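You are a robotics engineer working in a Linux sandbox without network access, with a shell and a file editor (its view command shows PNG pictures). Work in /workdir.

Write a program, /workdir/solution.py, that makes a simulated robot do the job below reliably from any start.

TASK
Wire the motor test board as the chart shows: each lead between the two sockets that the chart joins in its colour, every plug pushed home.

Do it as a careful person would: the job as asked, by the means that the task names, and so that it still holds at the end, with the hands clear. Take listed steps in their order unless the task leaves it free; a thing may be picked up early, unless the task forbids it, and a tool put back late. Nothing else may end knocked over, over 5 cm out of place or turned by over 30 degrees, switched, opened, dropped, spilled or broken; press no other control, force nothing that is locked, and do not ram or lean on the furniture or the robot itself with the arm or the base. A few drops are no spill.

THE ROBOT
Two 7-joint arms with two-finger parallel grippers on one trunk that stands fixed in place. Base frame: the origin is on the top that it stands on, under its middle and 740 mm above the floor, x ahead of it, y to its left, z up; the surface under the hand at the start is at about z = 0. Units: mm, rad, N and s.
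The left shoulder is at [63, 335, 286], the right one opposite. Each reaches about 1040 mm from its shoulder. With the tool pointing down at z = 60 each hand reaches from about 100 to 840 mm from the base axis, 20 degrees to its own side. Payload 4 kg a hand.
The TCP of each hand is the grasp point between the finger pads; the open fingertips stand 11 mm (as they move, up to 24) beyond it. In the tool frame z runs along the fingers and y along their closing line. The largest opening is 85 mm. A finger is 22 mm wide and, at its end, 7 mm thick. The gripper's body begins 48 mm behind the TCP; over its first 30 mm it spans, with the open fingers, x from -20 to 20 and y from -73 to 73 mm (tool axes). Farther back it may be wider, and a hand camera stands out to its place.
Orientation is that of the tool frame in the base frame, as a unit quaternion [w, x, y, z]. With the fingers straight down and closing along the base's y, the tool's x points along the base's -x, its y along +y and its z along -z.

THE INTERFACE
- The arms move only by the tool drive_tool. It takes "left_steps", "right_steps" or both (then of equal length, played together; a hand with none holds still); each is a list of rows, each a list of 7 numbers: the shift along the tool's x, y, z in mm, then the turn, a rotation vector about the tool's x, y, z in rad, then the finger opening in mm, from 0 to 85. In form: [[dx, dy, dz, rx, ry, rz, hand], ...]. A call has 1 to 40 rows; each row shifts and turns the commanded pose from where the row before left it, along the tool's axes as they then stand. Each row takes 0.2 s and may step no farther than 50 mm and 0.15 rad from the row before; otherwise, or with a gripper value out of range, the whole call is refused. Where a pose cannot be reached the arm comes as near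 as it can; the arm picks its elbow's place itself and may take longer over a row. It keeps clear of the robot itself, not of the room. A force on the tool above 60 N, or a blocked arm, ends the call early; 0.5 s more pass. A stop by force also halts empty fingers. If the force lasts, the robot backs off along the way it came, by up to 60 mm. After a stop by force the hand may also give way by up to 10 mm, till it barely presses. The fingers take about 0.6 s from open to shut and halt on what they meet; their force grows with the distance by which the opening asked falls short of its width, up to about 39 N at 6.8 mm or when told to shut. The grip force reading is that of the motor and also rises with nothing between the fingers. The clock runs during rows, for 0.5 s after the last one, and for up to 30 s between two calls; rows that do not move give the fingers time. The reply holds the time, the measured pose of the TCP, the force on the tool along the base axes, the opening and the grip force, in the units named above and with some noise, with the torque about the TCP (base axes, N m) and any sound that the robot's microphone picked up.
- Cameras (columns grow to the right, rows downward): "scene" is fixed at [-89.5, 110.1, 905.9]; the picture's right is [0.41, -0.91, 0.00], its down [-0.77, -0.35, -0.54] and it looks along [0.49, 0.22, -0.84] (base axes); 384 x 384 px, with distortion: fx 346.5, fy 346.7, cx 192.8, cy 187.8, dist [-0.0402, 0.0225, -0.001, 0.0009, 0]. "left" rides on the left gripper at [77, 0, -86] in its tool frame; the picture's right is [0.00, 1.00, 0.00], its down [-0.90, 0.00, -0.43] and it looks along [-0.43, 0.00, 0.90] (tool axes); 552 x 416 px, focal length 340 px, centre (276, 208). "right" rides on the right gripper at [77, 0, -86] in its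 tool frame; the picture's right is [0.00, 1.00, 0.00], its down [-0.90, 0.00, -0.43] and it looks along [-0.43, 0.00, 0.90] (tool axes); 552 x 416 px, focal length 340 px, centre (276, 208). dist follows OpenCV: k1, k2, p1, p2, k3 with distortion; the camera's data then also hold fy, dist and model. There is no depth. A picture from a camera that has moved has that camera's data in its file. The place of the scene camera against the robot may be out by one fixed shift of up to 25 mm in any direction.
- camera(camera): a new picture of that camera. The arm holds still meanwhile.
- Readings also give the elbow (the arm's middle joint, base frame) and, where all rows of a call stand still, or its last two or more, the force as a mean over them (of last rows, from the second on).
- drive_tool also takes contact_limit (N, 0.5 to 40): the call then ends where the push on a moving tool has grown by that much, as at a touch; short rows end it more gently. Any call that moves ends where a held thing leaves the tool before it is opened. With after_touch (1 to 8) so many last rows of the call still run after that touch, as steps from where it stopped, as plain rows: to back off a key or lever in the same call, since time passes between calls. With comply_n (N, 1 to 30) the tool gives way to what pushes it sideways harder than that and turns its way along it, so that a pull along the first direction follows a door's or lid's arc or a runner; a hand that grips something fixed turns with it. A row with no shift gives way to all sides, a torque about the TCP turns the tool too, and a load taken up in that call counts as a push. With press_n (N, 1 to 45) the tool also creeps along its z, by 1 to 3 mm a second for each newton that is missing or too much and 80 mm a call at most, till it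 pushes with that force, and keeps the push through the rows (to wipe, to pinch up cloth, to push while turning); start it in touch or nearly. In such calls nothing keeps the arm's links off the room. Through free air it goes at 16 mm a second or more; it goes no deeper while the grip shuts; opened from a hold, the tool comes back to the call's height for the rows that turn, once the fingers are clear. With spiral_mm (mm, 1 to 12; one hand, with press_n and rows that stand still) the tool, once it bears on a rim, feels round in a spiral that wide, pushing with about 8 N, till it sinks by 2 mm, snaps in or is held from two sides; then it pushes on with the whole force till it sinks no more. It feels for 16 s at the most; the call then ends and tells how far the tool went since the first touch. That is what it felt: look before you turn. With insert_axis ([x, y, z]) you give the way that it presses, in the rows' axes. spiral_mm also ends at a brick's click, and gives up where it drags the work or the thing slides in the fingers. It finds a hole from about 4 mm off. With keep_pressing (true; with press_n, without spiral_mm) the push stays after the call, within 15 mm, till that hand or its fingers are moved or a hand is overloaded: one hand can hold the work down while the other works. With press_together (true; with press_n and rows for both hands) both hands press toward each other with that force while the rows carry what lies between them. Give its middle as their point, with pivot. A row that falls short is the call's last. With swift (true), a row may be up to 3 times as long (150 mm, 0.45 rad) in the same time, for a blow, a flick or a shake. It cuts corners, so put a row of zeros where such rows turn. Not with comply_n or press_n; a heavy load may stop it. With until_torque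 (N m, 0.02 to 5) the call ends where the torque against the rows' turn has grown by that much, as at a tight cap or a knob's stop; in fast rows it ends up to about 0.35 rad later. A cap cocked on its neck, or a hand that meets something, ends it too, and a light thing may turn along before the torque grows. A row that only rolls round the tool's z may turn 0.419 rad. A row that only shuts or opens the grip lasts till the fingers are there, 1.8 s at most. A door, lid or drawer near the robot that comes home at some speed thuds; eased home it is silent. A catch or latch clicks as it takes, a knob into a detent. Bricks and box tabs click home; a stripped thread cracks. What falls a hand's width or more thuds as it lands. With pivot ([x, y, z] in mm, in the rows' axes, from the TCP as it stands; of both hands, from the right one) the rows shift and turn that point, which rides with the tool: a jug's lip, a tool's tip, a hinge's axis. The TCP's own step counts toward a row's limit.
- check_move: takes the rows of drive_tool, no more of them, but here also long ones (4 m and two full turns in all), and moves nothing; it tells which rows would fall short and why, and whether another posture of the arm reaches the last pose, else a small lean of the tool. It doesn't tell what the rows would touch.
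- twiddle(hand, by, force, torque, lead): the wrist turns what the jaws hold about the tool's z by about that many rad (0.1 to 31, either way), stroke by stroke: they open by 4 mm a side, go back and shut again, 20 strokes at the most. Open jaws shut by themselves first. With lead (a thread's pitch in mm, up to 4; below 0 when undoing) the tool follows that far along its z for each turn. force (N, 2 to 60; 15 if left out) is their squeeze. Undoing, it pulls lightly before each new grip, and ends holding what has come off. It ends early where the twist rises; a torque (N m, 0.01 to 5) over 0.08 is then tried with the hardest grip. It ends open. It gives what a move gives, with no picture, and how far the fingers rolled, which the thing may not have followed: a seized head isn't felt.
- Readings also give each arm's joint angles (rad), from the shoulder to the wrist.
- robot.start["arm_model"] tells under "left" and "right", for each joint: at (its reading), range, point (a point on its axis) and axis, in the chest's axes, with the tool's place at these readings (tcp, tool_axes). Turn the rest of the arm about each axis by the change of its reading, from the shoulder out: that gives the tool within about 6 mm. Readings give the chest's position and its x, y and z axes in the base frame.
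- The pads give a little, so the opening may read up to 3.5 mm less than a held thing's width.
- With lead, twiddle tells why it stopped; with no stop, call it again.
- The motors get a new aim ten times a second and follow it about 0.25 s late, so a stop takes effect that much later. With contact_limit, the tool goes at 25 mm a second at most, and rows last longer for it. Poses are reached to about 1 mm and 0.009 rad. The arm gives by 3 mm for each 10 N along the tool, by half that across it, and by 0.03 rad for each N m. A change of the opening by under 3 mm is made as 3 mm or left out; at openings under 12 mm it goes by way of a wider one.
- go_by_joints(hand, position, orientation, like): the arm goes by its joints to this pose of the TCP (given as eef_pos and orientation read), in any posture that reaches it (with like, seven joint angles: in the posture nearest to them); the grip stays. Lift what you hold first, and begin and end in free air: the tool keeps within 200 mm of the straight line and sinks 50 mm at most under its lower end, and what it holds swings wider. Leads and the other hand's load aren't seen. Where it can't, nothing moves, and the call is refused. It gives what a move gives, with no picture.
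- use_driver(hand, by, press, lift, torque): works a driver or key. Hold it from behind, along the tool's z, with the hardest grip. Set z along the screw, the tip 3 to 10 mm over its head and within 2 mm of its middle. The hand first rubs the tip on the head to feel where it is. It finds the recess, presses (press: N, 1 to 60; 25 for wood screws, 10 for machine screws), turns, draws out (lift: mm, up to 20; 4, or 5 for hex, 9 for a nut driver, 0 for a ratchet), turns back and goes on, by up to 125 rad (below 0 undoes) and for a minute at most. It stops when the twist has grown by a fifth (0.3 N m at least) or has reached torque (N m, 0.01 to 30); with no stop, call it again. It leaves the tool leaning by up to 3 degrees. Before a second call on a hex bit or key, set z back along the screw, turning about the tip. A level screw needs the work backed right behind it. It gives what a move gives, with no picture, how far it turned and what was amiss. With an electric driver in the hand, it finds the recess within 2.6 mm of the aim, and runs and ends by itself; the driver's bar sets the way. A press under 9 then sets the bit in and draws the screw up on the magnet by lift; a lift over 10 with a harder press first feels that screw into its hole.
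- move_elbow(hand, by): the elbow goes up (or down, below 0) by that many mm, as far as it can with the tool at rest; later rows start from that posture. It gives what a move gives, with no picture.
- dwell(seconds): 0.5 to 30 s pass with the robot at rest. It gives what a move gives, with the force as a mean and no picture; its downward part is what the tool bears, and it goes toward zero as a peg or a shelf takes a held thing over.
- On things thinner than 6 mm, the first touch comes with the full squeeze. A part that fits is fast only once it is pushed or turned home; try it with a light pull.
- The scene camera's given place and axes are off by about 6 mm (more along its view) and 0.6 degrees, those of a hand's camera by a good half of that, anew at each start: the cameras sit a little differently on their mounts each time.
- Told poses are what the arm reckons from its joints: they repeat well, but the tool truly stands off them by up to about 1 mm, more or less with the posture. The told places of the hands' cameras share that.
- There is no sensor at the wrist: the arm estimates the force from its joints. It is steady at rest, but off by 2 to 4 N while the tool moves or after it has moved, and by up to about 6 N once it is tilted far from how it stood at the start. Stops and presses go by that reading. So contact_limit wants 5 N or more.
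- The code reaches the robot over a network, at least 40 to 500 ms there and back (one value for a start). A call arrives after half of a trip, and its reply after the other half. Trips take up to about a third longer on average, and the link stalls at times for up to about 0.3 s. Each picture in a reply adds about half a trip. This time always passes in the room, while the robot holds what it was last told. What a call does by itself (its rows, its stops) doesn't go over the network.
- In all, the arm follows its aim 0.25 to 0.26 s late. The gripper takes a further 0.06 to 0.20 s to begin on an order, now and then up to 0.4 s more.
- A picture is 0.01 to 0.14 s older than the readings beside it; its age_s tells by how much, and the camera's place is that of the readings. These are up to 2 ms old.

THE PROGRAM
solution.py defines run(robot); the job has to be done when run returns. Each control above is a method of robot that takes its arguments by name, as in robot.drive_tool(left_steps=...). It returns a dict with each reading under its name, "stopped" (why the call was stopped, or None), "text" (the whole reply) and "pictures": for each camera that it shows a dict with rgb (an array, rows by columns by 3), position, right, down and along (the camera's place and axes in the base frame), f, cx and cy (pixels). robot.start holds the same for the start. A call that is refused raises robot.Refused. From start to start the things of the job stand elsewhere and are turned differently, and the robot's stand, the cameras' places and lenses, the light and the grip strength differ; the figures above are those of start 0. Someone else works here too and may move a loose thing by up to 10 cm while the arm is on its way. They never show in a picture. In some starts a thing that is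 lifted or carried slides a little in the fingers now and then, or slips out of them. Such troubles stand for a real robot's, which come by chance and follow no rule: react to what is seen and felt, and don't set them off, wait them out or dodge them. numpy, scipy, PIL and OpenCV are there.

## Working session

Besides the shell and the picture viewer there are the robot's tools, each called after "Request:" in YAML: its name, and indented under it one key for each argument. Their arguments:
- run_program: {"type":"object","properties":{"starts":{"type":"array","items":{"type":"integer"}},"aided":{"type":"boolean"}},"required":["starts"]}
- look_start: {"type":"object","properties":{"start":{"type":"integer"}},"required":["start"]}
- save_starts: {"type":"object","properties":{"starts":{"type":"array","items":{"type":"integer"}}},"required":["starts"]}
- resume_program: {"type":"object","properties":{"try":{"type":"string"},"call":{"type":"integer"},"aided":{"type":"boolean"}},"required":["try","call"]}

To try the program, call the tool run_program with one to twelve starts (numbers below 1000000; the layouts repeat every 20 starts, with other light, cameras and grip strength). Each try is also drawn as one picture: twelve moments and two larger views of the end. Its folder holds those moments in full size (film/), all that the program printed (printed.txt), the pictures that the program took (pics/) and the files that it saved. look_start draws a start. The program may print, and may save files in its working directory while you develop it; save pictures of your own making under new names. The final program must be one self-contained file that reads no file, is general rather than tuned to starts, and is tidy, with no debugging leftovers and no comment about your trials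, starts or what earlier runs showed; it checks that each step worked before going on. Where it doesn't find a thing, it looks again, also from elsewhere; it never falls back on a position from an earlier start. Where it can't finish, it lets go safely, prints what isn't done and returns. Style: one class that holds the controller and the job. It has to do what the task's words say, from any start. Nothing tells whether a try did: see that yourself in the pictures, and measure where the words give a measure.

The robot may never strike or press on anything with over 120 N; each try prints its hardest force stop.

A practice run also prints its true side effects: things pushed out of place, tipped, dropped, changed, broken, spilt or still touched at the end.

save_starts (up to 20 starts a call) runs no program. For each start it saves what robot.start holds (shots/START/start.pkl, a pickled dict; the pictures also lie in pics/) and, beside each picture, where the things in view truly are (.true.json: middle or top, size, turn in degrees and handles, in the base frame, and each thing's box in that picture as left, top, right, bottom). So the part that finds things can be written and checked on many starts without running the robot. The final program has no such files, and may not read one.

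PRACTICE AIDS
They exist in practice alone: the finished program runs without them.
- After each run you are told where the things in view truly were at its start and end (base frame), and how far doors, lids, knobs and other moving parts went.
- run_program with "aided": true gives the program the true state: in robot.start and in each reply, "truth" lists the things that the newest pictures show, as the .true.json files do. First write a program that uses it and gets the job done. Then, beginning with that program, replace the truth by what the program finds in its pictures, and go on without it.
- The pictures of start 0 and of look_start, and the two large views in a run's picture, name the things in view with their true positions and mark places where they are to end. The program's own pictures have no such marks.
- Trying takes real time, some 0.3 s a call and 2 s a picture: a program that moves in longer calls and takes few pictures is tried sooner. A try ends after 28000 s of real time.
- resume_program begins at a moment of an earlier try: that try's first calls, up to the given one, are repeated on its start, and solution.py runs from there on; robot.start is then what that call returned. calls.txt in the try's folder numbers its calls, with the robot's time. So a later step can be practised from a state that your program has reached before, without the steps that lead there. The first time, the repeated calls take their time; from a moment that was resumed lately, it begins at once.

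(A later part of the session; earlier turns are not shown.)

```bash
cd /workdir/dev && cat src/00_head.py src/10_geom.py src/15_colour.py
```

```text
"""Wire the motor test board as its chart shows.

A plug that lies flat cannot be pushed into an upright socket with the grip that
picked it up, so each lead is passed between the hands: one lifts it by a plug,
the other takes the plug that hangs down, then the first lets go and takes its
own plug again as it hangs. Both plugs, now held pin down, are set in and pushed home.
"""
import contextlib
import itertools
import re
from types import SimpleNamespace

import cv2
import numpy as np
from scipy import ndimage
from scipy.optimize import least_squares
from scipy.sparse.csgraph import dijkstra
from scipy.spatial import KDTree
from scipy.spatial.transform import Rotation

HANDS = ("left", "right")
OTHER = {"left": "right", "right": "left"}
UP = np.array([0.0, 0.0, 1.0])

# The board, in its own frame: x away from the user, y to the left (mm).
BOARD_TOP = 30.0
BOARD_HALF = np.array([120.0, 130.0])
SOCKET_RADIUS = 8.0
SOCKETS = {
    "COM": (40, 100), "LOW": (40, 60), "MED": (40, 20), "HIGH": (40, -20),
    "RUN": (40, -60), "START": (40, -100), "N": (-30, 105), "3": (-30, 52),
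    "2": (-30, 17), "1": (-30, -18), "A": (-30, -70), "B": (-30, -105),
    "L": (-85, 105), "IN": (-85, 52),
}
SOCKET_XY = np.array(list(SOCKETS.values()), float)
# What stands on it, as boxes (low corner, high corner): itself, motor, shaft, switch, capacitor.
BOARD_BOXES = np.array([
    [[-120, -130, 0], [120, 130, BOARD_TOP]], [[63, -27, 0], [124, 25, 90]],
    [[80, -62, 0], [107, -27, 73]], [[-100, -23, 0], [-69, 23, 47]],
    [[-101, -106, 0], [-69, -67, 50]]], float)

# What stands round it: table, wall, chart (in three steps), leaning card (four), spare parts (three).
BENCH_BOXES = np.array([
    [[-2000, -2000, -999], [2000, 2000, 0]], [[410, -2000, 0], [500, 2000, 2000]],
    [[248, -172, 0], [410, 172, 70]], [[277, -172, 0], [410, 172, 160]], [[305, -172, 0], [410, 172, 370]],
    [[165, 361, 0], [410, 750, 70]], [[203, 361, 0], [410, 750, 140]], [[243, 361, 0], [410, 750, 210]],
    [[283, 361, 0], [410, 750, 280]], [[-74, 394, 0], [-41, 432, 44]], [[2, 389, 0], [48, 432, 48]],
    [[-80, 490, 0], [110, 800, 70]]], float)
# Spots (board frame) over which the leads are looked for: beside the board, on and before it, farther out.
SURVEYS = (((-40, -240), (120, -240), (120, 260), (-40, 260)), ((-150, -110), (40, -70), (40, 70), (-150, 110)),
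           ((-140, -330), (160, -330), (160, 330), (-140, 330)))

# Lead colours: hue and its leeway (degrees), least saturation. The board's face is cream.
HUES = {"red": (4, 10, 0.13), "brown": (23, 8, 0.05), "yellow": (51, 8, 0.16), "green": (124, 30, 0.06),
        "blue": (-137, 20, 0.09), "purple": (-91, 20, 0.07)}
COLOURS = (*HUES, "white")
WARM = np.array([1.12, 1.0, 0.84])      # the light that the table throws back
CREAM = np.array([1.012, 1.0, 0.932])

# A plug, about the middle of its square body, with z along its pin (mm).
BODY_HALF = np.array([6.0, 6.0, 14.0])
BEVEL, COLLAR_RADIUS, PIN_RADIUS, PIN_TIP = 1.0, 3.3, 1.65, 28.0
# How far from home a plug may seem to stand, how far apart a lead's plugs may be, and the height that clears the cables.
PROUD, TETHER, OVERHEAD = 1.8, 140.0, 125.0

# A plug is held pin down at a slant to the fingers, so that its cable clears the palm.
SLANT = np.radians(32)
GRIP_POINT = np.array([-1.5, 0.0, 21.0])
FINGERTIP = np.array([11.0, 0.0, 24.5])
# Stations of a hand about the place where a plug hangs: turn and lean (degrees), outwards and up (mm).
HOLD_FLAT, HOLD_UPRIGHT = (0, 15, 66, 212), (0, 10, 38, 166)
ABREAST, LET_GO = (0, 25, 70, 110), (0, 40, 65, 45)
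WATCH = ((18, 35, 88, 87), (-18, 35, 88, 87))
REACH_IN = ((15, 32, 12, 18), (-15, 32, 12, 18), (0, 45, 15, 15))

# The arm's links, how far its elbow may stray, and the hand camera's place and axes in the tool frame.
UPPER_ARM, FOREARM, WRIST, ELBOW_PLAY = 421.0, 314.5, 310.0, 100.0
JOINT_SIGNS = {"left": np.ones(7), "right": np.array([-1, 1, -1, 1, -1, 1, -1])}
CAMERA_AT = np.array([77.0, 0.0, -86.0])
CAMERA_AXES = np.array([[0, -0.903, -0.43], [1, 0, 0], [0, -0.43, 0.903]])
# Corners on the outside of a finger: half its width, how far behind the pad's face, and z.
FINGER_CORNERS = np.array([[11, 7, 24], [11, 7, 8], [8, 14, 17], [8, 14, 4], [8, 15, -9], [8, 22, -19], [19, 10, -22],
                           [13, 40, -21], [13, 47, -28], [19, 18, -40], [13, 53, -45], [13, 56, -62]], float)
# The box on the back of the hand, which a held plug's cable has to pass.
HAND_BACK = np.array([[[-55, -18, -117], [55, 18, -81]]], float)
# The hand's bulk as balls (x, y, z, radius) in the tool frame.
HAND_BALLS = np.array([
    [0, 0, -12, 20], [0, 25, -28, 19], [0, -25, -28, 19], [0, 46, -62, 23], [0, -46, -62, 23],
    [0, 0, -75, 32], [-42, 0, -99, 23], [80, 0, -97, 25], [58, 30, -151, 28], [58, -30, -151, 28],
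    [0, 0, -120, 41], [0, 0, -165, 43], [0, 0, -215, 45], [0, 0, -265, 47]], float)


class Trouble(Exception):
    """A step did not work out."""


def length(v):
    return np.linalg.norm(v, axis=-1)


def unit(v):
    v = np.asarray(v, float)
    return v / np.maximum(length(v), 1e-9)[..., None]


def dot(a, b):
    return np.sum(a * b, -1)


def wrap(angle):
    return (angle + np.pi) % (2 * np.pi) - np.pi


def heading(angle):
    return np.stack([np.cos(angle), np.sin(angle), np.zeros_like(angle, float)], -1)


def bearing(v):
    return np.arctan2(v[..., 1], v[..., 0])


def azimuth_of(poses):
    return bearing(poses[..., :3, 0])


def around(count):
    return np.arange(count) * 2 * np.pi / count


def combinations(*ranges):
    """One flat array per range, together holding every combination of their values."""
    return [values.ravel() for values in np.meshgrid(*ranges, indexing="ij")]


def turned(vectors):
    """The rotation matrices of rotation vectors."""
    return Rotation.from_rotvec(vectors).as_matrix()


def turn_of(matrices):
    return Rotation.from_matrix(matrices).as_rotvec()


def yawed(angle):
    return turned(np.multiply.outer(angle, UP))


def frame(z, x):
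    """Axes (as columns) with this z, and x as near to the given one as can be."""
    z, x = np.broadcast_arrays(unit(z), x)
    x = unit(x - z * dot(z, x)[..., None])
    return np.stack([x, np.cross(z, x), z], -1)


def leaning(azimuth, lean=0.0):
    """Tool axes with the camera towards azimuth and the wrist leant that way from upright."""
    side, lean = heading(azimuth), np.asarray(lean)[..., None]
    return frame(-UP * np.cos(lean) - side * np.sin(lean), side)


def posed(axes, place, point=(0, 0, 0)):
    """Poses (4 x 4) with these axes that have their own given point at this place."""
    origin = place - axes @ np.asarray(point, float)
    poses = np.zeros(origin.shape[:-1] + (4, 4))
    poses[..., :3, :3], poses[..., :3, 3], poses[..., 3, 3] = axes, origin, 1
    return poses


def shifted(poses, by):
    return posed(poses[..., :3, :3], poses[..., :3, 3] + np.asarray(by))


def placed(poses, points):
    """Points (n x 3) of each pose's own frame in the base frame."""
    return points @ np.swapaxes(poses[..., :3, :3], -1, -2) + poses[..., None, :3, 3]


def project(view, points):
    local = (np.asarray(points, float) - view.position) @ view.axes
    return view.centre + view.f * local[..., :2] / np.maximum(local[..., 2:], 1e-6)


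def ray(view, pixels):
    flat = (np.asarray(pixels, float) - view.centre) / view.f
    return np.concatenate([flat, np.ones_like(flat[..., :1])], -1) @ view.axes.T


def on_level(view, pixels, z):
    way = ray(view, pixels)
    return view.position + way * (z - view.position[2]) / way[..., 2:]


def sample(image, pixels, outside=0.0):
    """The image's values at pixels of any shape."""
    flat = np.clip(pixels, -9, 9999).reshape(-1, 2).astype(np.float32)
    padded = np.resize(flat, (-(-len(flat) // 512), 512, 2))
    values = cv2.remap(image, padded[..., 0], padded[..., 1], cv2.INTER_LINEAR,
                       borderValue=(outside,) * 4)
    values = values.reshape(-1, *image.shape[2:])[:len(flat)]
    return values.reshape(pixels.shape[:-1] + image.shape[2:])


def in_picture(view, pixels, border=1):
    size = np.array(view.rgb.shape[1::-1])
    return np.all((pixels >= border) & (pixels <= size - 1 - border), -1)


def corrected(view, error):
    """The view as taken by a camera that sits off its told place (mm) and axes (mrad)."""
    return SimpleNamespace(**{**vars(view), "position": view.told_position + view.told_axes @ error[:3],
                              "axes": view.told_axes @ turned(error[3:] / 1000)})


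def view_of(picture, hand):
    axes = np.column_stack([picture[k] for k in ("right", "down", "along")]).astype(float)
    position = np.array(picture["position"], float)
    return SimpleNamespace(hand=hand, rgb=np.asarray(picture["rgb"], np.float32), f=picture["f"],
                           centre=np.array([picture["cx"], picture["cy"]]) - 0.5,
                           position=position, axes=axes, told_position=position, told_axes=axes, maps={})


def ramp(x):
    return np.clip(0.5 + x, 0, 1)


def likeness(rgb, colour):
    """How much (0 to 1) white-balanced colours look like a lead's."""
    red, green, blue = np.moveaxis(rgb, -1, 0)
    total = red + green + blue
    tint = (red - (green + blue) / 2 + 0.866j * (green - blue)) / (total + 25)
    if colour == "pure white":
        return ramp((0.016 - np.abs(tint)) / 0.014) * ramp((total - 330) / 150)
    if colour == "white":
        return ramp((0.042 - np.abs(tint)) / 0.04) * ramp((total - 130) / 120)
    hue, leeway, least = HUES[colour]
    if colour == "yellow":
        deep = np.clip((np.abs(tint) - 0.28) / 0.12, 0, 1)
        hue, leeway = hue - 5 * deep, leeway + 5 * deep
    if colour == "brown":
        pale = np.clip((0.13 - np.abs(tint)) / 0.06, 0, 1)
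        hue, leeway = hue - 7 * pale, leeway + 5 * pale
    off = np.degrees(np.abs(wrap(np.angle(tint) - np.radians(hue))))
    return ramp((leeway - off) / (0.8 * leeway)) * ramp((np.abs(tint) - least) / (0.7 * least))


def shaded(view):
    """The view's colours on a scale on which shade lessens differences but little."""
    if "shades" not in view.maps:
        roots = np.sqrt(cv2.GaussianBlur(view.rgb, (0, 0), 0.8) + 4)
        view.maps["shades"] = 2 * roots - 1.3 * roots.mean(-1, keepdims=True)
    return view.maps["shades"]


def coloured(view, colour):
    """The view's map of where this colour is."""
    if colour not in view.maps:
        blur, warmths = (1.0, [0]) if colour == "pure white" else (0.7, [0, 0.5, 1])
        rgb = cv2.GaussianBlur(view.rgb, (0, 0), blur) / view.white
        likes = [likeness(rgb / WARM ** warmth, colour) for warmth in warmths]
        view.maps[colour] = np.max(likes, 0).astype(np.float32)
    return view.maps[colour]
```

```bash
cd /workdir/dev && cat src/20_board.py src/25_plug.py
```

```text
def dark_spots(view, plane, low, high):
    """Where dark discs of a socket's size lie in a plane (a pose), between two of its corners."""
    step = 1.5
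    flat = np.stack(np.meshgrid(*(np.arange(a, b, step) for a, b in zip(low, high))), -1)
    pixels = project(view, flat @ plane[:3, :2].T + plane[:3, 3])
    level = np.log(sample(view.rgb.min(2), pixels) + 10)
    steps = []
    for way in heading(around(12))[:, 1::-1] / step:
        inner, outer = (np.roll(level, np.round(-way * r).astype(int), (0, 1)) for r in (5.5, 11.0))
        steps.append(outer - inner)
    score = ndimage.uniform_filter(np.sort(steps, 0)[2:6].mean(0), 2) * in_picture(view, pixels, 6)
    peaks = (score == ndimage.maximum_filter(score, 11)) & (score > 0.35)
    return flat[peaks][np.argsort(-score[peaks])[:30]]


def socket_spots(view):
    return dark_spots(view, posed(np.eye(3), UP * BOARD_TOP), (-50, -550), (900, 750))


def match_board(spots):
    """The board's (x, y, yaw) that explains most spots, and how many it explains."""
    best, found = 0, None
    model, seen = SOCKET_XY @ [1, 1j], spots @ [1, 1j]
    for a, b in itertools.combinations(seen, 2):
        if abs(b - a) < 60:
            continue
        spans = model[None] - model[:, None]
        for i, j in zip(*np.nonzero(np.abs(np.abs(spans) - abs(b - a)) < 2 + 0.03 * abs(b - a))):
            turn = (b - a) / spans[i, j]
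            gaps = np.abs((a + (model - model[i]) * turn)[:, None] - seen)
            hit = gaps.min(1) < 4
            if hit.sum() > best:
                own, other = model[hit], seen[gaps.argmin(1)[hit]]
                yaw = np.angle(np.vdot(own - own.mean(), other - other.mean()))
                middle = other.mean() - own.mean() * np.exp(1j * yaw)
                best, found = hit.sum(), np.array([middle.real, middle.imag, yaw])
    return found, best


def socket_pixel(view, near):
    """The pixel of the middle of the socket near this point, from its rim; None if unclear."""
    grey = view.rgb.mean(2)
    ways = heading(around(32))
    terms = np.column_stack([ways[:, :2], np.ones(32)])
    middle = np.array(near, float)
    for span in (4.0, 2.5, 2.0):
        radii = SOCKET_RADIUS + np.linspace(-span, span, 25)
        pixels = project(view, middle + ways[:, None] * radii[:, None])
        if not in_picture(view, pixels).all():
            return None
        profile = sample(grey, pixels)
        rise = np.maximum(np.diff(profile), 0) ** 2
        rim = rise @ (radii[1:] + radii[:-1]) / 2 / (rise.sum(1) + 1e-6)
        good = profile[:, -1] > 1.3 * profile[:, 2]
        for _ in range(3):
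            if good.sum() < 18:
                return None
            fit = np.linalg.lstsq(terms[good], rim[good], rcond=None)[0]
            miss = np.abs(rim - terms @ fit)
            good &= miss < max(0.3, 2.5 * np.median(miss[good]))
        middle[:2] += fit[:2]
    if good.sum() < 20 or miss[good].mean() > 0.3 or abs(fit[2] - SOCKET_RADIUS) > 0.8:
        return None
    return project(view, middle)


def on_board(board, points):
    """Points of the board's frame in the base frame."""
    return np.asarray(points, float) @ yawed(board[2]).T + [board[0], board[1], 0]


def to_board(board, points):
    return (np.asarray(points, float) - [board[0], board[1], 0]) @ yawed(board[2])


def socket_places(board):
    return on_board(board, np.column_stack([SOCKET_XY, np.full(len(SOCKET_XY), BOARD_TOP)]))


def fit_board(views, board):
    """The board's place and each hand camera's mounting error, from the sockets in these views."""
    def unpack(x):
        return x[:3] / [1, 1, 1000], {"left": x[3:9], "right": x[9:15]}

    def misses(x):
        board, errors = unpack(x)
        arm_shifts, view_shifts = dict(zip(HANDS, x[15:21].reshape(2, 3))), x[21:].reshape(-1, 3)
        gaps = [project(corrected(view, errors[view.hand]), socket_places(board)[seen] + arm_shifts[view.hand] + shift)
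                - pixels for (view, seen, pixels), shift in zip(sightings, view_shifts)]
        return np.concatenate([np.concatenate(gaps).ravel() / 0.15, x[3:15] / np.tile([5, 5, 5, 9, 9, 9], 2),
                               x[15:21] / 0.6, x[21:] / 0.25])

    sightings = []
    for view in views:
        own, count = match_board(socket_spots(view))
        if count < 6 or length(own[:2] - board[:2]) > 25:
            continue
        pixels = [socket_pixel(view, place) for place in socket_places(own)]
        seen = [i for i, pixel in enumerate(pixels) if pixel is not None]
        if len(seen) >= 4:
            sightings.append((view, seen, np.array([pixels[i] for i in seen])))
    if any(sum(view.hand == hand for view, _, _ in sightings) < 2 for hand in HANDS):
        raise Trouble("the board's sockets are not seen clearly enough")
    start = np.concatenate([board * [1, 1, 1000], np.zeros(18 + 3 * len(sightings))])
    return unpack(least_squares(misses, start, loss="soft_l1").x)


def socket_face(view, points, beside):
    """Whether points look like the dark grey face of a socket, judged against points on the board beside them."""
    rgb = sample(view.rgb / view.white, project(view, points))
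    board = sample(view.rgb / view.white, project(view, beside)).mean(-1)
    return (board > 1.6 * rgb.mean(-1)) & (np.ptp(rgb, axis=-1) < 0.3 * rgb.max(-1) + 3)


def board_shift(view, board):
    """How far the nearer sockets in a view stand off their reckoned places, by what shows of their rims."""
    places = socket_places(board)
    distances = length(places - view.position)
    places, ways = np.broadcast_arrays(places[distances < distances.min() + 90, None], heading(around(24)))
    rims, shift = places + SOCKET_RADIUS * ways, np.zeros(3)
    across = unit(project(view, rims + np.cross(UP, ways)) - project(view, rims))[..., ::-1] * [1, -1]
    for span in (3, 2, 1.5):
        offsets = np.linspace(-span, span, 21)
        pixels = project(view, (rims + shift)[..., None, :] + ways[..., None, :] * offsets[:, None])
        rise = np.maximum(np.diff(sample(view.rgb.mean(2), pixels)), 0) ** 2
        out = rise @ (offsets[1:] + offsets[:-1]) / 2 / (rise.sum(-1) + 1e-6)
        seen = project(view, rims + shift + ways * out[..., None])
        good = in_picture(view, pixels).all(-1) & socket_face(view, rims + shift - 1.2 * ways, rims + shift + span * ways)
        shift = least_squares(
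            lambda x: np.append(dot(project(view, rims + x[:3] + ways * x[3]) - seen, across)[good] / 0.5, x / [0.8, 0.8, 0.8, 0.3]),
            np.append(shift, 0), loss="soft_l1").x[:3]
    return shift


def aligned(view, board):
    """The view, with its camera put where it sees the sockets at their reckoned places."""
    return SimpleNamespace(**{**vars(view), "position": view.position - board_shift(view, board)})


def board_mask(view, board):
    """The pixels that show the board, against whose cream only a plug's pure white top stands out."""
    corners = on_board(board, list(itertools.product(*BOARD_BOXES[0].T)))
    outline = cv2.convexHull(np.clip(project(view, corners), -9999, 9999).astype(np.int32))
    return cv2.dilate(cv2.fillConvexPoly(np.zeros(view.rgb.shape[:2], np.uint8), outline, 1), np.ones((5, 5))) > 0


def board_white(views, board):
    """How white looks in these views of the board, scaled to a green of 1."""
    x, y = combinations(np.arange(-110, 20, 6), np.arange(-120, 121, 6))
    face = on_board(board, np.column_stack([x, y, np.full(len(x), BOARD_TOP)]))
    colours = np.concatenate([sample(view.rgb, project(view, face)) for view in views])
    colours = colours[colours[:, 1] > 0.7 * np.percentile(colours[:, 1], 70)]
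    if np.mean(colours.max(1) < 245) > 0.1:
        colours = colours[colours.max(1) < 245]
    return np.median(colours / colours[:, 1:2], 0) / CREAM


def chart_pairs(view, board):
    """The two sockets that the chart joins in each colour; None if it cannot be read."""
    for lean, scale in itertools.product((0.35, 0.15, 0.55), (1.22, 1.28, 1.16, 1.34, 1.1, 1.04)):
        rise = yawed(board[2]) @ [np.sin(lean), 0, np.cos(lean)]
        plane = posed(frame(np.cross(rise, heading(board[2] + np.pi / 2)), rise), on_board(board, [300, 0, 150]))
        spots = dark_spots(view, plane, (-150, -230), (150, 230))
        layout, count = match_board(spots / scale)
        if count < 10 or abs(layout[2]) > 0.3:
            continue
        gaps = length(socket_places(layout)[:, None, :2] - spots / scale)
        seen = gaps.min(1) < 6
        pixels = project(view, spots[gaps.argmin(1)[seen]] @ plane[:3, :2].T + plane[:3, 3])
        warp = cv2.findHomography(SOCKET_XY[seen], pixels)[0]
        rings = SOCKET_XY[:, None, None] + np.multiply.outer([3.0, 11.0], heading(around(16))[:, :2])
        colours = sample(view.rgb, cv2.perspectiveTransform(rings.reshape(1, -1, 2), warp).reshape(rings.shape))
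        dots = 160 * np.median(colours[:, 0], 1) / (np.percentile(colours[:, 1], 65, 1) + 1)
        likes = np.array([likeness(dots, colour) for colour in COLOURS])
        pairs = {colour: [name for name, best, like in zip(SOCKETS, likes.argmax(0), likes.max(0))
                          if best == index and like > 0.3] for index, colour in enumerate(COLOURS)}
        if all(len(pair) == 2 for pair in pairs.values()):
            return pairs
    return None


# Places (along a plug's pin, across it) on its body and collar, and beside the one with the given number.
ON_PLUG = np.array([*itertools.product((-10, -3.5, 3.5, 10), (-3, 3)), (-18, 0)])
BY_PLUG = np.array([*itertools.product((-10, -3.5, 3.5, 10), (-11.5, 11.5)), (-22, -8), (-22, 8), (21, -4.5), (21, 4.5), (21, 0)])
BY_WHICH = [*range(8), 0, 1, 6, 7, 6]


def plug_scores(views, colour, middles, pins):
    """How well plugs with these middles and pin directions match each view; nan outside it.
    A plug has its lead's colour, is even along its length and stands out from all round it."""
    scores = []
    for view in views:
        across = unit(np.cross(pins, middles - view.position))
        middle = project(view, middles)
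        steps = np.stack([project(view, middles + way) - middle for way in (pins, across)], 1)
        on, by = (middle[:, None] + pattern @ steps for pattern in (ON_PLUG, BY_PLUG))
        inside, outside = (sample(shaded(view), pixels) for pixels in (on, by))
        uneven = length(inside[:, 2:8] - inside[:, :6]).mean(1, keepdims=True)
        contrast = length(inside[:, BY_WHICH] - outside)
        contrast = contrast / (contrast + 2 * uneven + 0.6)
        own, others = (sample(coloured(view, colour), pixels) for pixels in (on, by))
        contrast *= 1 - (0.15 if "white" in colour else 0.6) * others
        if colour != "white":
            contrast = np.maximum(contrast, 0.85 * (own[:, BY_WHICH] - others))
        score = (contrast.mean(1) + contrast[:, :8].min(1) / 3 + contrast[:, 10:].min(1) / 3) * own.mean(1) / 1.4
        scores.append(np.where(in_sight(view, middles), score, np.nan))
    return np.array(scores)


def in_sight(view, points):
    """Whether points lie in the picture, and not where the open fingers show in it."""
    pixels = project(view, points)
    aside, below = np.abs(pixels[..., 0] - view.centre[0]), pixels[..., 1] - view.centre[1]
    return in_picture(view, pixels, 10) & ((below < 45) | (aside < 100))


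def agreed(scores):
    """The views' mean score, lowered by their worst one and where few of them see the place."""
    count = np.isfinite(scores).sum(0)
    worst = np.nan_to_num(scores, nan=1.0).min(0)
    return (np.nansum(scores, 0) + worst * (count > 0)) / (count + 1 + 0.3 * (count < len(scores)))


def find_plugs(views, colour, places, pins, most=2, least=0.3):
    """The best plugs of a colour among these places and pin directions, as (score, middle, pin)."""
    hits = agreed(np.array([np.where(in_sight(view, places), sample(coloured(view, colour), project(view, places)), np.nan)
                            for view in views]))
    places = places[hits > 0.25]
    for some, kept in ((pins[::3], 2500), (pins, 0)):
        if not len(places):
            return []
        scores = np.array([agreed(plug_scores(views, colour, places, np.broadcast_to(pin, places.shape))) for pin in some])
        if kept:
            places = places[np.argsort(-scores.max(0))[:kept]]
    pins, scores = pins[scores.argmax(0)], scores.max(0)
    found = []
    while len(found) < most and scores.max() > least:
        best = scores.argmax()
        found.append((scores[best], places[best], pins[best]))
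        scores[length(places - places[best]) < 26] = 0
    return found


def plug_outline(eye):
    """Points on the edges of a plug as seen from eye (in its frame): place, way outwards, and
    whether the plug's colour ends there."""
    points, ways, ends = [], [], []
    for along, (a, b) in enumerate(((1, 2), (0, 2), (0, 1))):
        for signs in itertools.product((-1, 1), repeat=2):
            corner = np.zeros(3)
            corner[[a, b]] = signs * (BODY_HALF[[a, b]] - BEVEL)
            facing = signs * unit(eye - corner)[[a, b]]
            inner = facing.min() > 0.3
            if facing.max() > 0 and (inner or facing.min() < 0):
                way = unit(np.cross(np.eye(3)[along], eye - corner))
                way *= np.sign(way @ corner)
                edge = corner + 0.75 * BEVEL * (unit(np.sign(corner)) if inner else way)
                for share in np.linspace(-0.75, 0.75, 7 if along == 2 else 4):
                    points.append(edge + np.eye(3)[along] * BODY_HALF[along] * share)
                    ways.append(way)
                    ends.append(not inner)
    across = unit(np.cross(UP, eye))
    onward = np.cross(unit(eye), across)
    for along, way in [*itertools.product((21, 23, 25), (across, -across))] + [(PIN_TIP - PIN_RADIUS, onward)] * 2:
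        points.append(UP * along + way * PIN_RADIUS)
        ways.append(way)
        ends.append(False)
    for along, way in itertools.product((-19.5, -21), (across, -across)):
        points.append(UP * along + way * COLLAR_RADIUS)
        ways.append(way)
        ends.append(False)
    return np.array(points), np.array(ways), np.array(ends)


def plug_edges(view, colour, plug, reach):
    """The outline's points, their image normals, the edges found near them and how clear those are."""
    points, ways, ends = plug_outline((view.position - plug[:3, 3]) @ plug[:3, :3])
    pixels = project(view, placed(plug, points))
    normals = project(view, placed(plug, points + ways)) - pixels
    scale, normals = length(normals).mean(), unit(normals)
    offsets = np.arange(-16, 16.1, 0.5)
    lines = pixels[:, None] + normals[:, None] * offsets[:, None]
    shades = sample(cv2.GaussianBlur(view.rgb, (0, 0), 0.6), lines)
    own = sample(coloured(view, colour), lines)
    change = length(np.roll(shades, 1, 1) - np.roll(shades, -1, 1))
    border = np.where(ends[:, None], 0.1 + np.maximum(np.roll(own, 4, 1) - np.roll(own, -4, 1), 0), 0.5)
    window = np.where(ends, reach, min(reach, 1.0))[:, None] * scale + 0.5
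    strength = (change / np.sqrt(4 * shades.mean(-1) + 40) * border
                * np.exp(-(offsets / window) ** 2 / 2) * (np.abs(offsets) < 14))
    shift = offsets[strength.argmax(1)]
    for _ in range(3):
        near = change ** 2 * np.exp(-(offsets - shift[:, None]) ** 2 / 2) + 1e-9
        shift = near @ offsets / near.sum(1)
    clear = np.tanh(strength.max(1) / 0.5) * np.where(ends, 1.0, 0.5) * in_picture(view, pixels, 4)
    return points, normals, pixels + normals * shift[:, None], clear


def fit_plug(views, colour, plug, leeway, expected=None):
    """Fit a plug's pose to its edges in the views. It is held to the expected pose (else the
    first) by leeway: mm along and rad about that pose's own axes. Gives the pose and its support."""
    expected = plug if expected is None else expected
    back = np.linalg.inv(expected) @ plug
    state = np.concatenate([back[:3, 3], turn_of(back[:3, :3])])
    nudges = np.vstack([np.zeros(6), np.eye(6) * 1e-3])
    for reach in (2.5, 2.0, 1.4, 1.0, 0.7, 0.7):
        poses = expected @ posed(turned((state + nudges)[:, 3:]), (state + nudges)[:, :3])
        edges = [plug_edges(view, colour, poses[0], reach) for view in views]
        misses = np.concatenate([dot(project(view, placed(poses, points)) - found, normals)
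                                 for view, (points, normals, found, _) in zip(views, edges)], 1)
        clear = np.concatenate([edge[3] for edge in edges])
        slopes, step = (misses[1:] - misses[0]).T / 1e-3, np.zeros(6)
        for _ in range(3):
            weights = clear / (1 + ((misses[0] + slopes @ step) / reach) ** 2)
            step = -np.linalg.solve((slopes.T * weights) @ slopes + np.diag(np.power(leeway, -2.0)),
                                    (slopes.T * weights) @ misses[0] + state * np.power(leeway, -2.0))
        state += step
    support = weights.sum() / sum(len(edge[3]) for edge in edges)
    return expected @ posed(turned(state[3:]), state[:3]), support


def lying_plugs(views, colour, board, low, high, bearings=around(32)):
    """The plugs of a colour that lie between two corners (board frame), on the table or the board."""
    x, y, z = combinations(np.arange(low[0], high[0], 2.5), np.arange(low[1], high[1], 2.5), [8.0, BOARD_TOP + 8])
    places = np.column_stack([x, y, z])
    raised = np.all(np.abs(places[:, :2]) < BOARD_HALF + 3, 1)
    free = box_gaps(places, np.concatenate([BOARD_BOXES[1:], BENCH_BOXES[1:]])) > 2
    places = on_board(board, places[free & (raised == (z > BOARD_TOP))])
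    if colour == "white":
        colour = "lying white"
        for view in views:
            view.maps[colour] = np.where(board_mask(view, board), coloured(view, "pure white"), coloured(view, "white"))
    plugs = []
    for score, middle, pin in find_plugs(views, colour, places, heading(bearings), most=5, least=0.45):
        seeing, either = [view for view in views if in_sight(view, middle)], []
        for way in (way for way in (pin, -pin) if np.max(heading(bearings) @ way) > 0.98):
            plug, support = fit_plug(seeing, colour, posed(frame(way, UP), middle - 2 * UP), [2, 4, 4, 0.3, 0.04, 0.03])
            either.append(SimpleNamespace(pose=plug, merit=score + support + 0.4 * cable_behind(seeing, colour, plug)))
        plugs.append(max(either, key=lambda plug: plug.merit))
    return [plug for plug in plugs if plug.merit > 1.2]


def cable_behind(views, colour, plug):
    """How clearly (0 to 1) the views show a cable leaving the back of a plug."""
    bends = np.array([0, *(np.multiply.outer([0.15, 0.3], np.exp(1j * around(8)))).ravel()])
    along = np.arange(4, 25, 4)
    sideways = np.outer(bends, along)
    points = placed(plug, np.stack([sideways.real, sideways.imag, 0 * sideways.real - 22 - along], -1))
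    scores = []
    for view in views:
        across = 4.5 * unit(np.cross(plug[:3, 2], plug[:3, 3] - view.position))
        middle, *flanks = (sample(shaded(view), project(view, points + side * across)) for side in (0, -1, 1))
        contrast = np.minimum(*(length(middle - flank) for flank in flanks))
        scores.append(np.tanh(contrast) * sample(coloured(view, colour), project(view, points)))
    return np.mean(scores, (0, 2)).max()


def hanging_plug(views, colour, centre, least):
    """The pose of the plug that hangs near this place; None if none with the least merit is seen."""
    span = np.arange(-45, 46, 3)
    places = centre + np.column_stack(combinations(span, span, np.arange(-24, 43, 3)))
    tilt, way = combinations(np.radians([15, 32, 48]), around(10))
    pins = np.vstack([-UP, heading(way) * np.sin(tilt)[:, None] - UP * np.cos(tilt)[:, None]])
    best, found = least, None
    for score, middle, pin in find_plugs(views, colour, places, pins, most=5, least=0.33):
        for plug in posed(frame(pin, heading(np.radians([0, 30, 60]))), middle):
            plug, support = fit_plug(views, colour, plug, [5, 5, 5, 0.25, 0.25, 0.3])
            merit = score + 1.5 * support + cable_behind(views, colour, plug) / 2 - length(middle - centre) / 200
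            if merit > best:
                best, found = merit, plug
    return found


def standing_plug(views, colour, socket, azimuths=np.radians(np.arange(0, 90, 6))):
    """Which way the plug in a socket faces, and how far it is from home."""
    heights, options = np.arange(-1, 16, 0.25), []
    for azimuth in azimuths:
        plugs = posed(frame(-UP, heading(azimuth)), socket + np.outer(BODY_HALF[2] + heights, UP))
        sides, levels = np.zeros((2, len(heights)))
        for view in (view for view in views if in_sight(view, socket + np.outer([0, 32], UP)).all()):
            points, ways, ends = plug_outline((view.position - plugs[0, :3, 3]) @ plugs[0, :3, :3])
            inner, outer, far = (project(view, placed(plugs, points + side * ways)) for side in (-0.8, 0.8, 1.8))
            steps = length(sample(shaded(view), inner) - sample(shaded(view), outer))
            own, beyond = (sample(coloured(view, colour), pixels) for pixels in (inner, far))
            if colour == "white":
                weights = own * (1 - np.max([sample(coloured(view, other), pixels)
                                             for other in set(HUES) - {"brown"} for pixels in (inner, outer)], 0))
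            else:
                weights = np.where(ends, np.maximum(own - beyond, 0) + 0.1, 0.3 * own)
            scores = weights * steps / (steps + 3) * (points[:, 2] <= BODY_HALF[2]) / len(points)
            sides += scores.sum(1)
            levels += scores @ (np.abs(ways[:, 2]) + 0.1) * (1 - heights / 60)
        options.append((levels.max() + sides[levels.argmax()], azimuth, heights[levels.argmax()]))
    return max(options)[1:]


def occupied(views, colour, socket):
    """How much more clearly (-1 to 1) the views show a plug of this colour on a socket than the socket's face."""
    ring, beside = socket + np.multiply.outer([5, 11], heading(around(12)))
    body = socket + np.outer(np.arange(6, 25, 3), UP)
    views = [view for view in views if in_sight(view, socket)]
    plug = sum(sample(coloured(view, colour), project(view, body)).mean() for view in views) / (len(views) + 1)
    return plug - max([socket_face(view, ring, beside).mean() for view in views], default=0)


def cable_points(views, colours, board):
    """Places over the board where all views see a lead of one of these colours."""
    places = on_board(board, np.column_stack(combinations(np.arange(-130, 81, 2.5), np.arange(-150, 151, 2.5),
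                                                          np.arange(BOARD_TOP + 2, 165, 2.5))))
    found = [np.zeros((0, 3))]
    for colour in colours:
        own = places
        for view in views:
            own = own[sample(coloured(view, colour), project(view, own)) > 0.4]
        found.append(own)
    return np.unique(np.round(np.concatenate(found) / 6), axis=0) * 6


def clutter(views, colour, plug):
    """The share of the ground on and beside a lying plug that other leads take up."""
    y, z = combinations(np.arange(-22, 23, 2), np.arange(-14, 15, 2))
    shares = [1.0]
    for view in (view for view in views if in_sight(view, plug[:3, 3])):
        pixels = project(view, placed(plug, np.column_stack([0 * y, y, z])))
        likes = {other: sample(coloured(view, other), pixels) for other in COLOURS}
        own, shades = likes.pop(colour), sample(shaded(view), pixels)
        unlike = length(shades - np.median(shades[np.abs(y) > 10], 0)) > 1.5
        shares.append(np.mean(unlike & (own < 0.5) & (np.max(list(likes.values()), 0) > 0.5)))
    return min(shares)
```

```bash
cd /workdir/dev && cat src/30_arm.py
```

```text
def posture(shoulder, poses):
    """The arm with its elbow up at these tool poses; ease is below 0 where it is cramped or short."""
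    along = poses[..., :3, 2]
    wrist = poses[..., :3, 3] - WRIST * along
    reach, swing = length(wrist - shoulder), bearing(wrist - shoulder)
    span = np.clip(reach, 150, UPPER_ARM + FOREARM - 1)
    rise = (np.arcsin((wrist - shoulder)[..., 2] / reach)
            + np.arccos((UPPER_ARM ** 2 + span ** 2 - FOREARM ** 2) / (2 * UPPER_ARM * span)))
    upper = heading(swing) * np.cos(rise)[..., None] + UP * np.sin(rise)[..., None]
    elbow = shoulder + UPPER_ARM * upper
    fore = unit(wrist - elbow)
    hinge, bend, side = np.cross(UP, heading(swing)), unit(np.cross(fore, along)), -poses[..., :3, 1]
    twist = np.arctan2(dot(np.cross(hinge, bend), fore), dot(hinge, bend))
    flex = np.arccos(np.clip(dot(fore, along), -1, 1))
    roll = np.arctan2(dot(np.cross(bend, side), along), dot(bend, side))
    joints = np.stack([-swing, np.pi / 2 - rise, 0 * rise, np.arccos(dot(upper, fore)), twist, flex, roll], -1)
    ease = np.min([(reach - 275) / 300, (722 - reach) / 300, flex - 0.3, 1.92 - flex,
                   2.97 - np.abs(roll), 2.3 - np.abs(twist)], 0)
    return SimpleNamespace(joints=joints, elbow=elbow, wrist=wrist, swing=swing, roll=roll, ease=ease)


def tool_poses(shoulder, joints):
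    """The tool poses of an arm whose joints (a row for each pose) stand as posture gives them."""
    upper = Rotation.from_euler("ZY", joints[:, :2] * [-1, 1]).as_matrix()
    fore = upper @ turned(np.outer(joints[:, 3], [0, 1, 0]))
    tool = fore @ Rotation.from_euler("ZYZ", joints[:, 4:] + [0, 0, np.pi]).as_matrix()
    return posed(tool, shoulder + UPPER_ARM * upper[..., 2] + FOREARM * fore[..., 2] + WRIST * tool[..., 2])


def arm_balls(shoulder, poses):
    """Middles and radii of balls that fill the hand and its arm."""
    arm = posture(shoulder, poses)
    share = np.arange(6)[:, None] / 6
    links = [a[..., None, :] * (1 - share) + b[..., None, :] * share
             for a, b in ((arm.wrist, arm.elbow), (arm.elbow, shoulder))]
    return (np.concatenate([placed(poses, HAND_BALLS[:, :3])] + links, -2),
            np.concatenate([HAND_BALLS[:, 3], np.full(12, 50.0)]))


def finger_points(opening):
    """Points on the outsides of the fingers, in the tool frame."""
    corners = FINGER_CORNERS + np.outer(np.interp(FINGER_CORNERS[:, 2], [-70, -30], [0.1, 0.5]), [0, opening, 0])
    return np.concatenate([corners * [x, y, 1] for x in (-1, 0, 1) for y in (-1, 1)])


def box_gaps(points, boxes):
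    """Each point's distance from the nearest box; below 0 inside one."""
    gaps = []
    for some in np.array_split(points.reshape(-1, 1, 3), points.size // 3000 + 1):
        beyond = np.maximum(boxes[:, 0] - some, some - boxes[:, 1])
        gaps.append((length(np.maximum(beyond, 0)) + np.minimum(beyond.max(-1), 0)).min(-1))
    return np.concatenate(gaps).reshape(points.shape[:-1])


def ball_gaps(one, other):
    """The least gap between two sets of balls, each given as middles and radii."""
    squares = -2 * one[0] @ np.swapaxes(other[0], -1, -2)
    squares += dot(one[0], one[0])[..., :, None] + 1e-3
    squares += dot(other[0], other[0])[..., None, :]
    return (np.sqrt(squares) - (one[1][:, None] + other[1])).min((-1, -2))


def yaw_between(shoulder, start, goal):
    """The turn about the vertical from start to goal that keeps the last joint off its stop."""
    first, last = posture(shoulder, start), posture(shoulder, goal)
    rough = last.swing - last.roll - first.swing + first.roll
    return rough + wrap(azimuth_of(goal) - azimuth_of(start) - rough)


def yaw_tied(start, goal, pivots):
    """The turn about the vertical that keeps the back of the hand, and its cable, towards a pivot."""
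    first, last = bearing(start[..., :3, 3] - pivots[0]), bearing(goal[..., :3, 3] - pivots[1])
    return wrap(last - first) + wrap(azimuth_of(goal) - last) - wrap(azimuth_of(start) - first)


def between(start, goal, yaw, shares, pivots=None):
    """Poses on the way from start to goal: straight, or swung round a pivot (its first and last place)."""
    azimuth = azimuth_of(start)
    first, last = yawed(-azimuth) @ start[:3, :3], yawed(-azimuth - yaw) @ goal[:3, :3]
    axes = yawed(azimuth + yaw * shares) @ first @ turned(np.outer(shares, turn_of(first.T @ last)))
    a, b = start[:3, 3], goal[:3, 3]
    if pivots is None:
        return posed(axes, a + np.outer(shares, b - a))
    a, b = a - pivots[0], b - pivots[1]
    swing = wrap(bearing(b) - bearing(a))
    spokes = (yawed(swing * shares) @ (a + np.outer(shares, yawed(-swing) @ b - a))[..., None])[..., 0]
    return posed(axes, pivots[0] + np.outer(shares, pivots[1] - pivots[0]) + spokes)


def rows_along(poses, opening):
    """The rows of drive_tool that lead through these poses from the first on."""
    steps = np.linalg.inv(poses[:-1]) @ poses[1:]
    return np.column_stack([steps[:, :3, 3], turn_of(steps[:, :3, :3]), np.full(len(steps), opening)])


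def paced(path, step, gentle=False):
    """Each hand's poses of path(shares of the way), as close together as rows have to be."""
    count = 1
    while True:
        shares = np.linspace(0, 1, count + 1)
        ways = path((1 - np.cos(np.pi * shares)) / 2 if gentle else shares)
        rows = np.concatenate([rows_along(way, 0) for way in ways.values()])
        excess = max(length(rows[:, :3]).max() / step, length(rows[:, 3:6]).max() / 0.145)
        if excess <= 1:
            return ways
        count = max(count + 1, int(count * excess))


def joined(legs):
    """The hands' ways along these legs, one after the other."""
    return {hand: np.concatenate([legs[0][hand][:1]] + [leg[hand][1:] for leg in legs]) for hand in legs[0]}


def stacked(*groups):
    """One row of poses for each hand, from groups that hold one pose or several a hand."""
    return {hand: np.concatenate([np.reshape(group[hand], (-1, 4, 4)) for group in groups]) for hand in groups[0]}


def chosen(poses, which):
    return {hand: own[which] for hand, own in poses.items()}


def raised(poses, by):
    return {hand: shifted(own, np.multiply.outer(by, UP)) for hand, own in poses.items()}


def viewing_poses(target, distance, sight):
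    """Tool poses whose camera sees the target from about this direction, and how far off it each is."""
    off, way, roll = combinations(np.radians([0, 12, 24, 36, 48]), around(8), around(16))
    basis = frame(sight, np.array([0.6, 0.8, 0.0]))
    sights = (heading(way) * np.sin(off)[:, None] + UP * np.cos(off)[:, None]) @ basis.T
    axes = frame(sights, heading(roll) @ basis.T) @ frame(unit(CAMERA_AXES @ [0, -0.15, 1]), np.eye(3)[0]).T
    return posed(axes, target - distance * sights, CAMERA_AT), off


def station(centre, azimuth, turn, lean, out, up):
    side = azimuth + np.radians(turn)
    return posed(leaning(side, np.radians(lean)), centre + heading(side) * out + UP * up)


def abreast(centre, azimuth):
    """Both hands' poses across a place, with the left one towards azimuth."""
    return {hand: station(centre, azimuth + np.pi * (hand == "right"), *ABREAST) for hand in HANDS}


def lead_under(poses, hold):
    """Points along a lead that hangs from a hand at these poses, with its plug held like this."""
    tops = poses[..., :3, 3] - 55 * np.sign(hold[0, 2]) * poses[..., :3, 0]
    return tops[..., None, :] - np.outer(np.linspace(40, 235, 6), UP)


def backed(poses, by):
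    """These tool poses, drawn back along the fingers."""
    return shifted(poses, -by * poses[..., :3, 2])


def above(poses):
    """These poses, and those on the way up from them."""
    return np.array([shifted(poses, height * UP) for height in (0, 150, 260)])


def holding(slant, middle):
    """A plug's poses in the tool frame, with its pin slanted from the fingers towards the camera."""
    return posed(turned(np.multiply.outer(slant, [0, 1, 0])), middle)


def flat_holds():
    """The ways to hold a plug that lies flat, with the fingertips just off the ground, and what each costs.
    The hand may lean along the plug or across it; with its camera over the cable it can only lay the lead elsewhere."""
    along, across, flip = combinations(np.radians([0, -18, 15, -30]), np.radians([0, -12, 12]), [0, np.pi])
    axes = Rotation.from_euler("ZYX", np.column_stack([flip, np.pi / 2 + along, 0 * flip])).as_matrix() @ yawed(across)
    up, forward = axes[:, :, 0], 6 * np.sign(along) * np.cos(flip)
    clearance = np.where(along + across, 2.2, 4.0)
    depth = ((finger_points(22) @ up.T).min(0) + BODY_HALF[0] - clearance - forward * up[:, 0]) / up[:, 2]
    return posed(axes, np.column_stack([forward, 0 * depth, depth])), 3 * np.abs(along) + 12 * np.abs(across) + 3 * flip


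def slant_of(hold):
    return np.arctan2(hold[0, 2], hold[2, 2])


def insertable(hold):
    """Whether a plug held like this sits firmly and can go home before the fingers meet the board."""
    across, _, along = (FINGERTIP - hold[:3, 3]) @ hold[:3, :3]
    return abs(slant_of(hold) - SLANT) < 0.28 and 2 < along < BODY_HALF[2] - 1.2 and 2 < across < 17


def snagging(cables, tips):
    """How far pins with their tips at these places reach below the cables beside them."""
    near = length(tips[..., None, :2] - cables[:, :2]) < 13
    return np.max(near * (cables[:, 2] + 5 - tips[..., None, 2]), -1, initial=0)


def crushing(cables, poses):
    """How far the parts of a hand that comes down to these poses press the cables down, as a cost.
    The fingers count double, as cables catch in their links."""
    beside = cables[:, None] - placed(poses, HAND_BALLS[:8, :3])[..., None, :, :]
    under = length(beside[..., :2]) < HAND_BALLS[:8, 3]
    return np.max(under * (beside[..., 2] + HAND_BALLS[:8, 3] / 2), -2, initial=0) @ [2, 2, 2, 2, 2, 1, 1, 1] / 80


def arch(one, other):
    """Points where the cable between two sockets may be expected: upright, or flopped to either side."""
    along, flop = combinations(np.linspace(0, np.pi, 25), [-0.5, 0, 0.5])
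    up = np.outer(np.cos(flop), UP) + np.outer(np.sin(flop), np.cross(UP, unit(other - one)))
    return one + 36 * UP + np.outer(np.sin(along / 2) ** 2, other - one) + 70 * np.sin(along)[:, None] * up


def crowded(gaps, need, want):
    """A cost for clearances: 0 from the wanted one on, 100 or more below the needed one."""
    return np.maximum(1 - gaps / want, 0) + 100 * ((gaps < need) + np.maximum(need - gaps, 0) / want)
```

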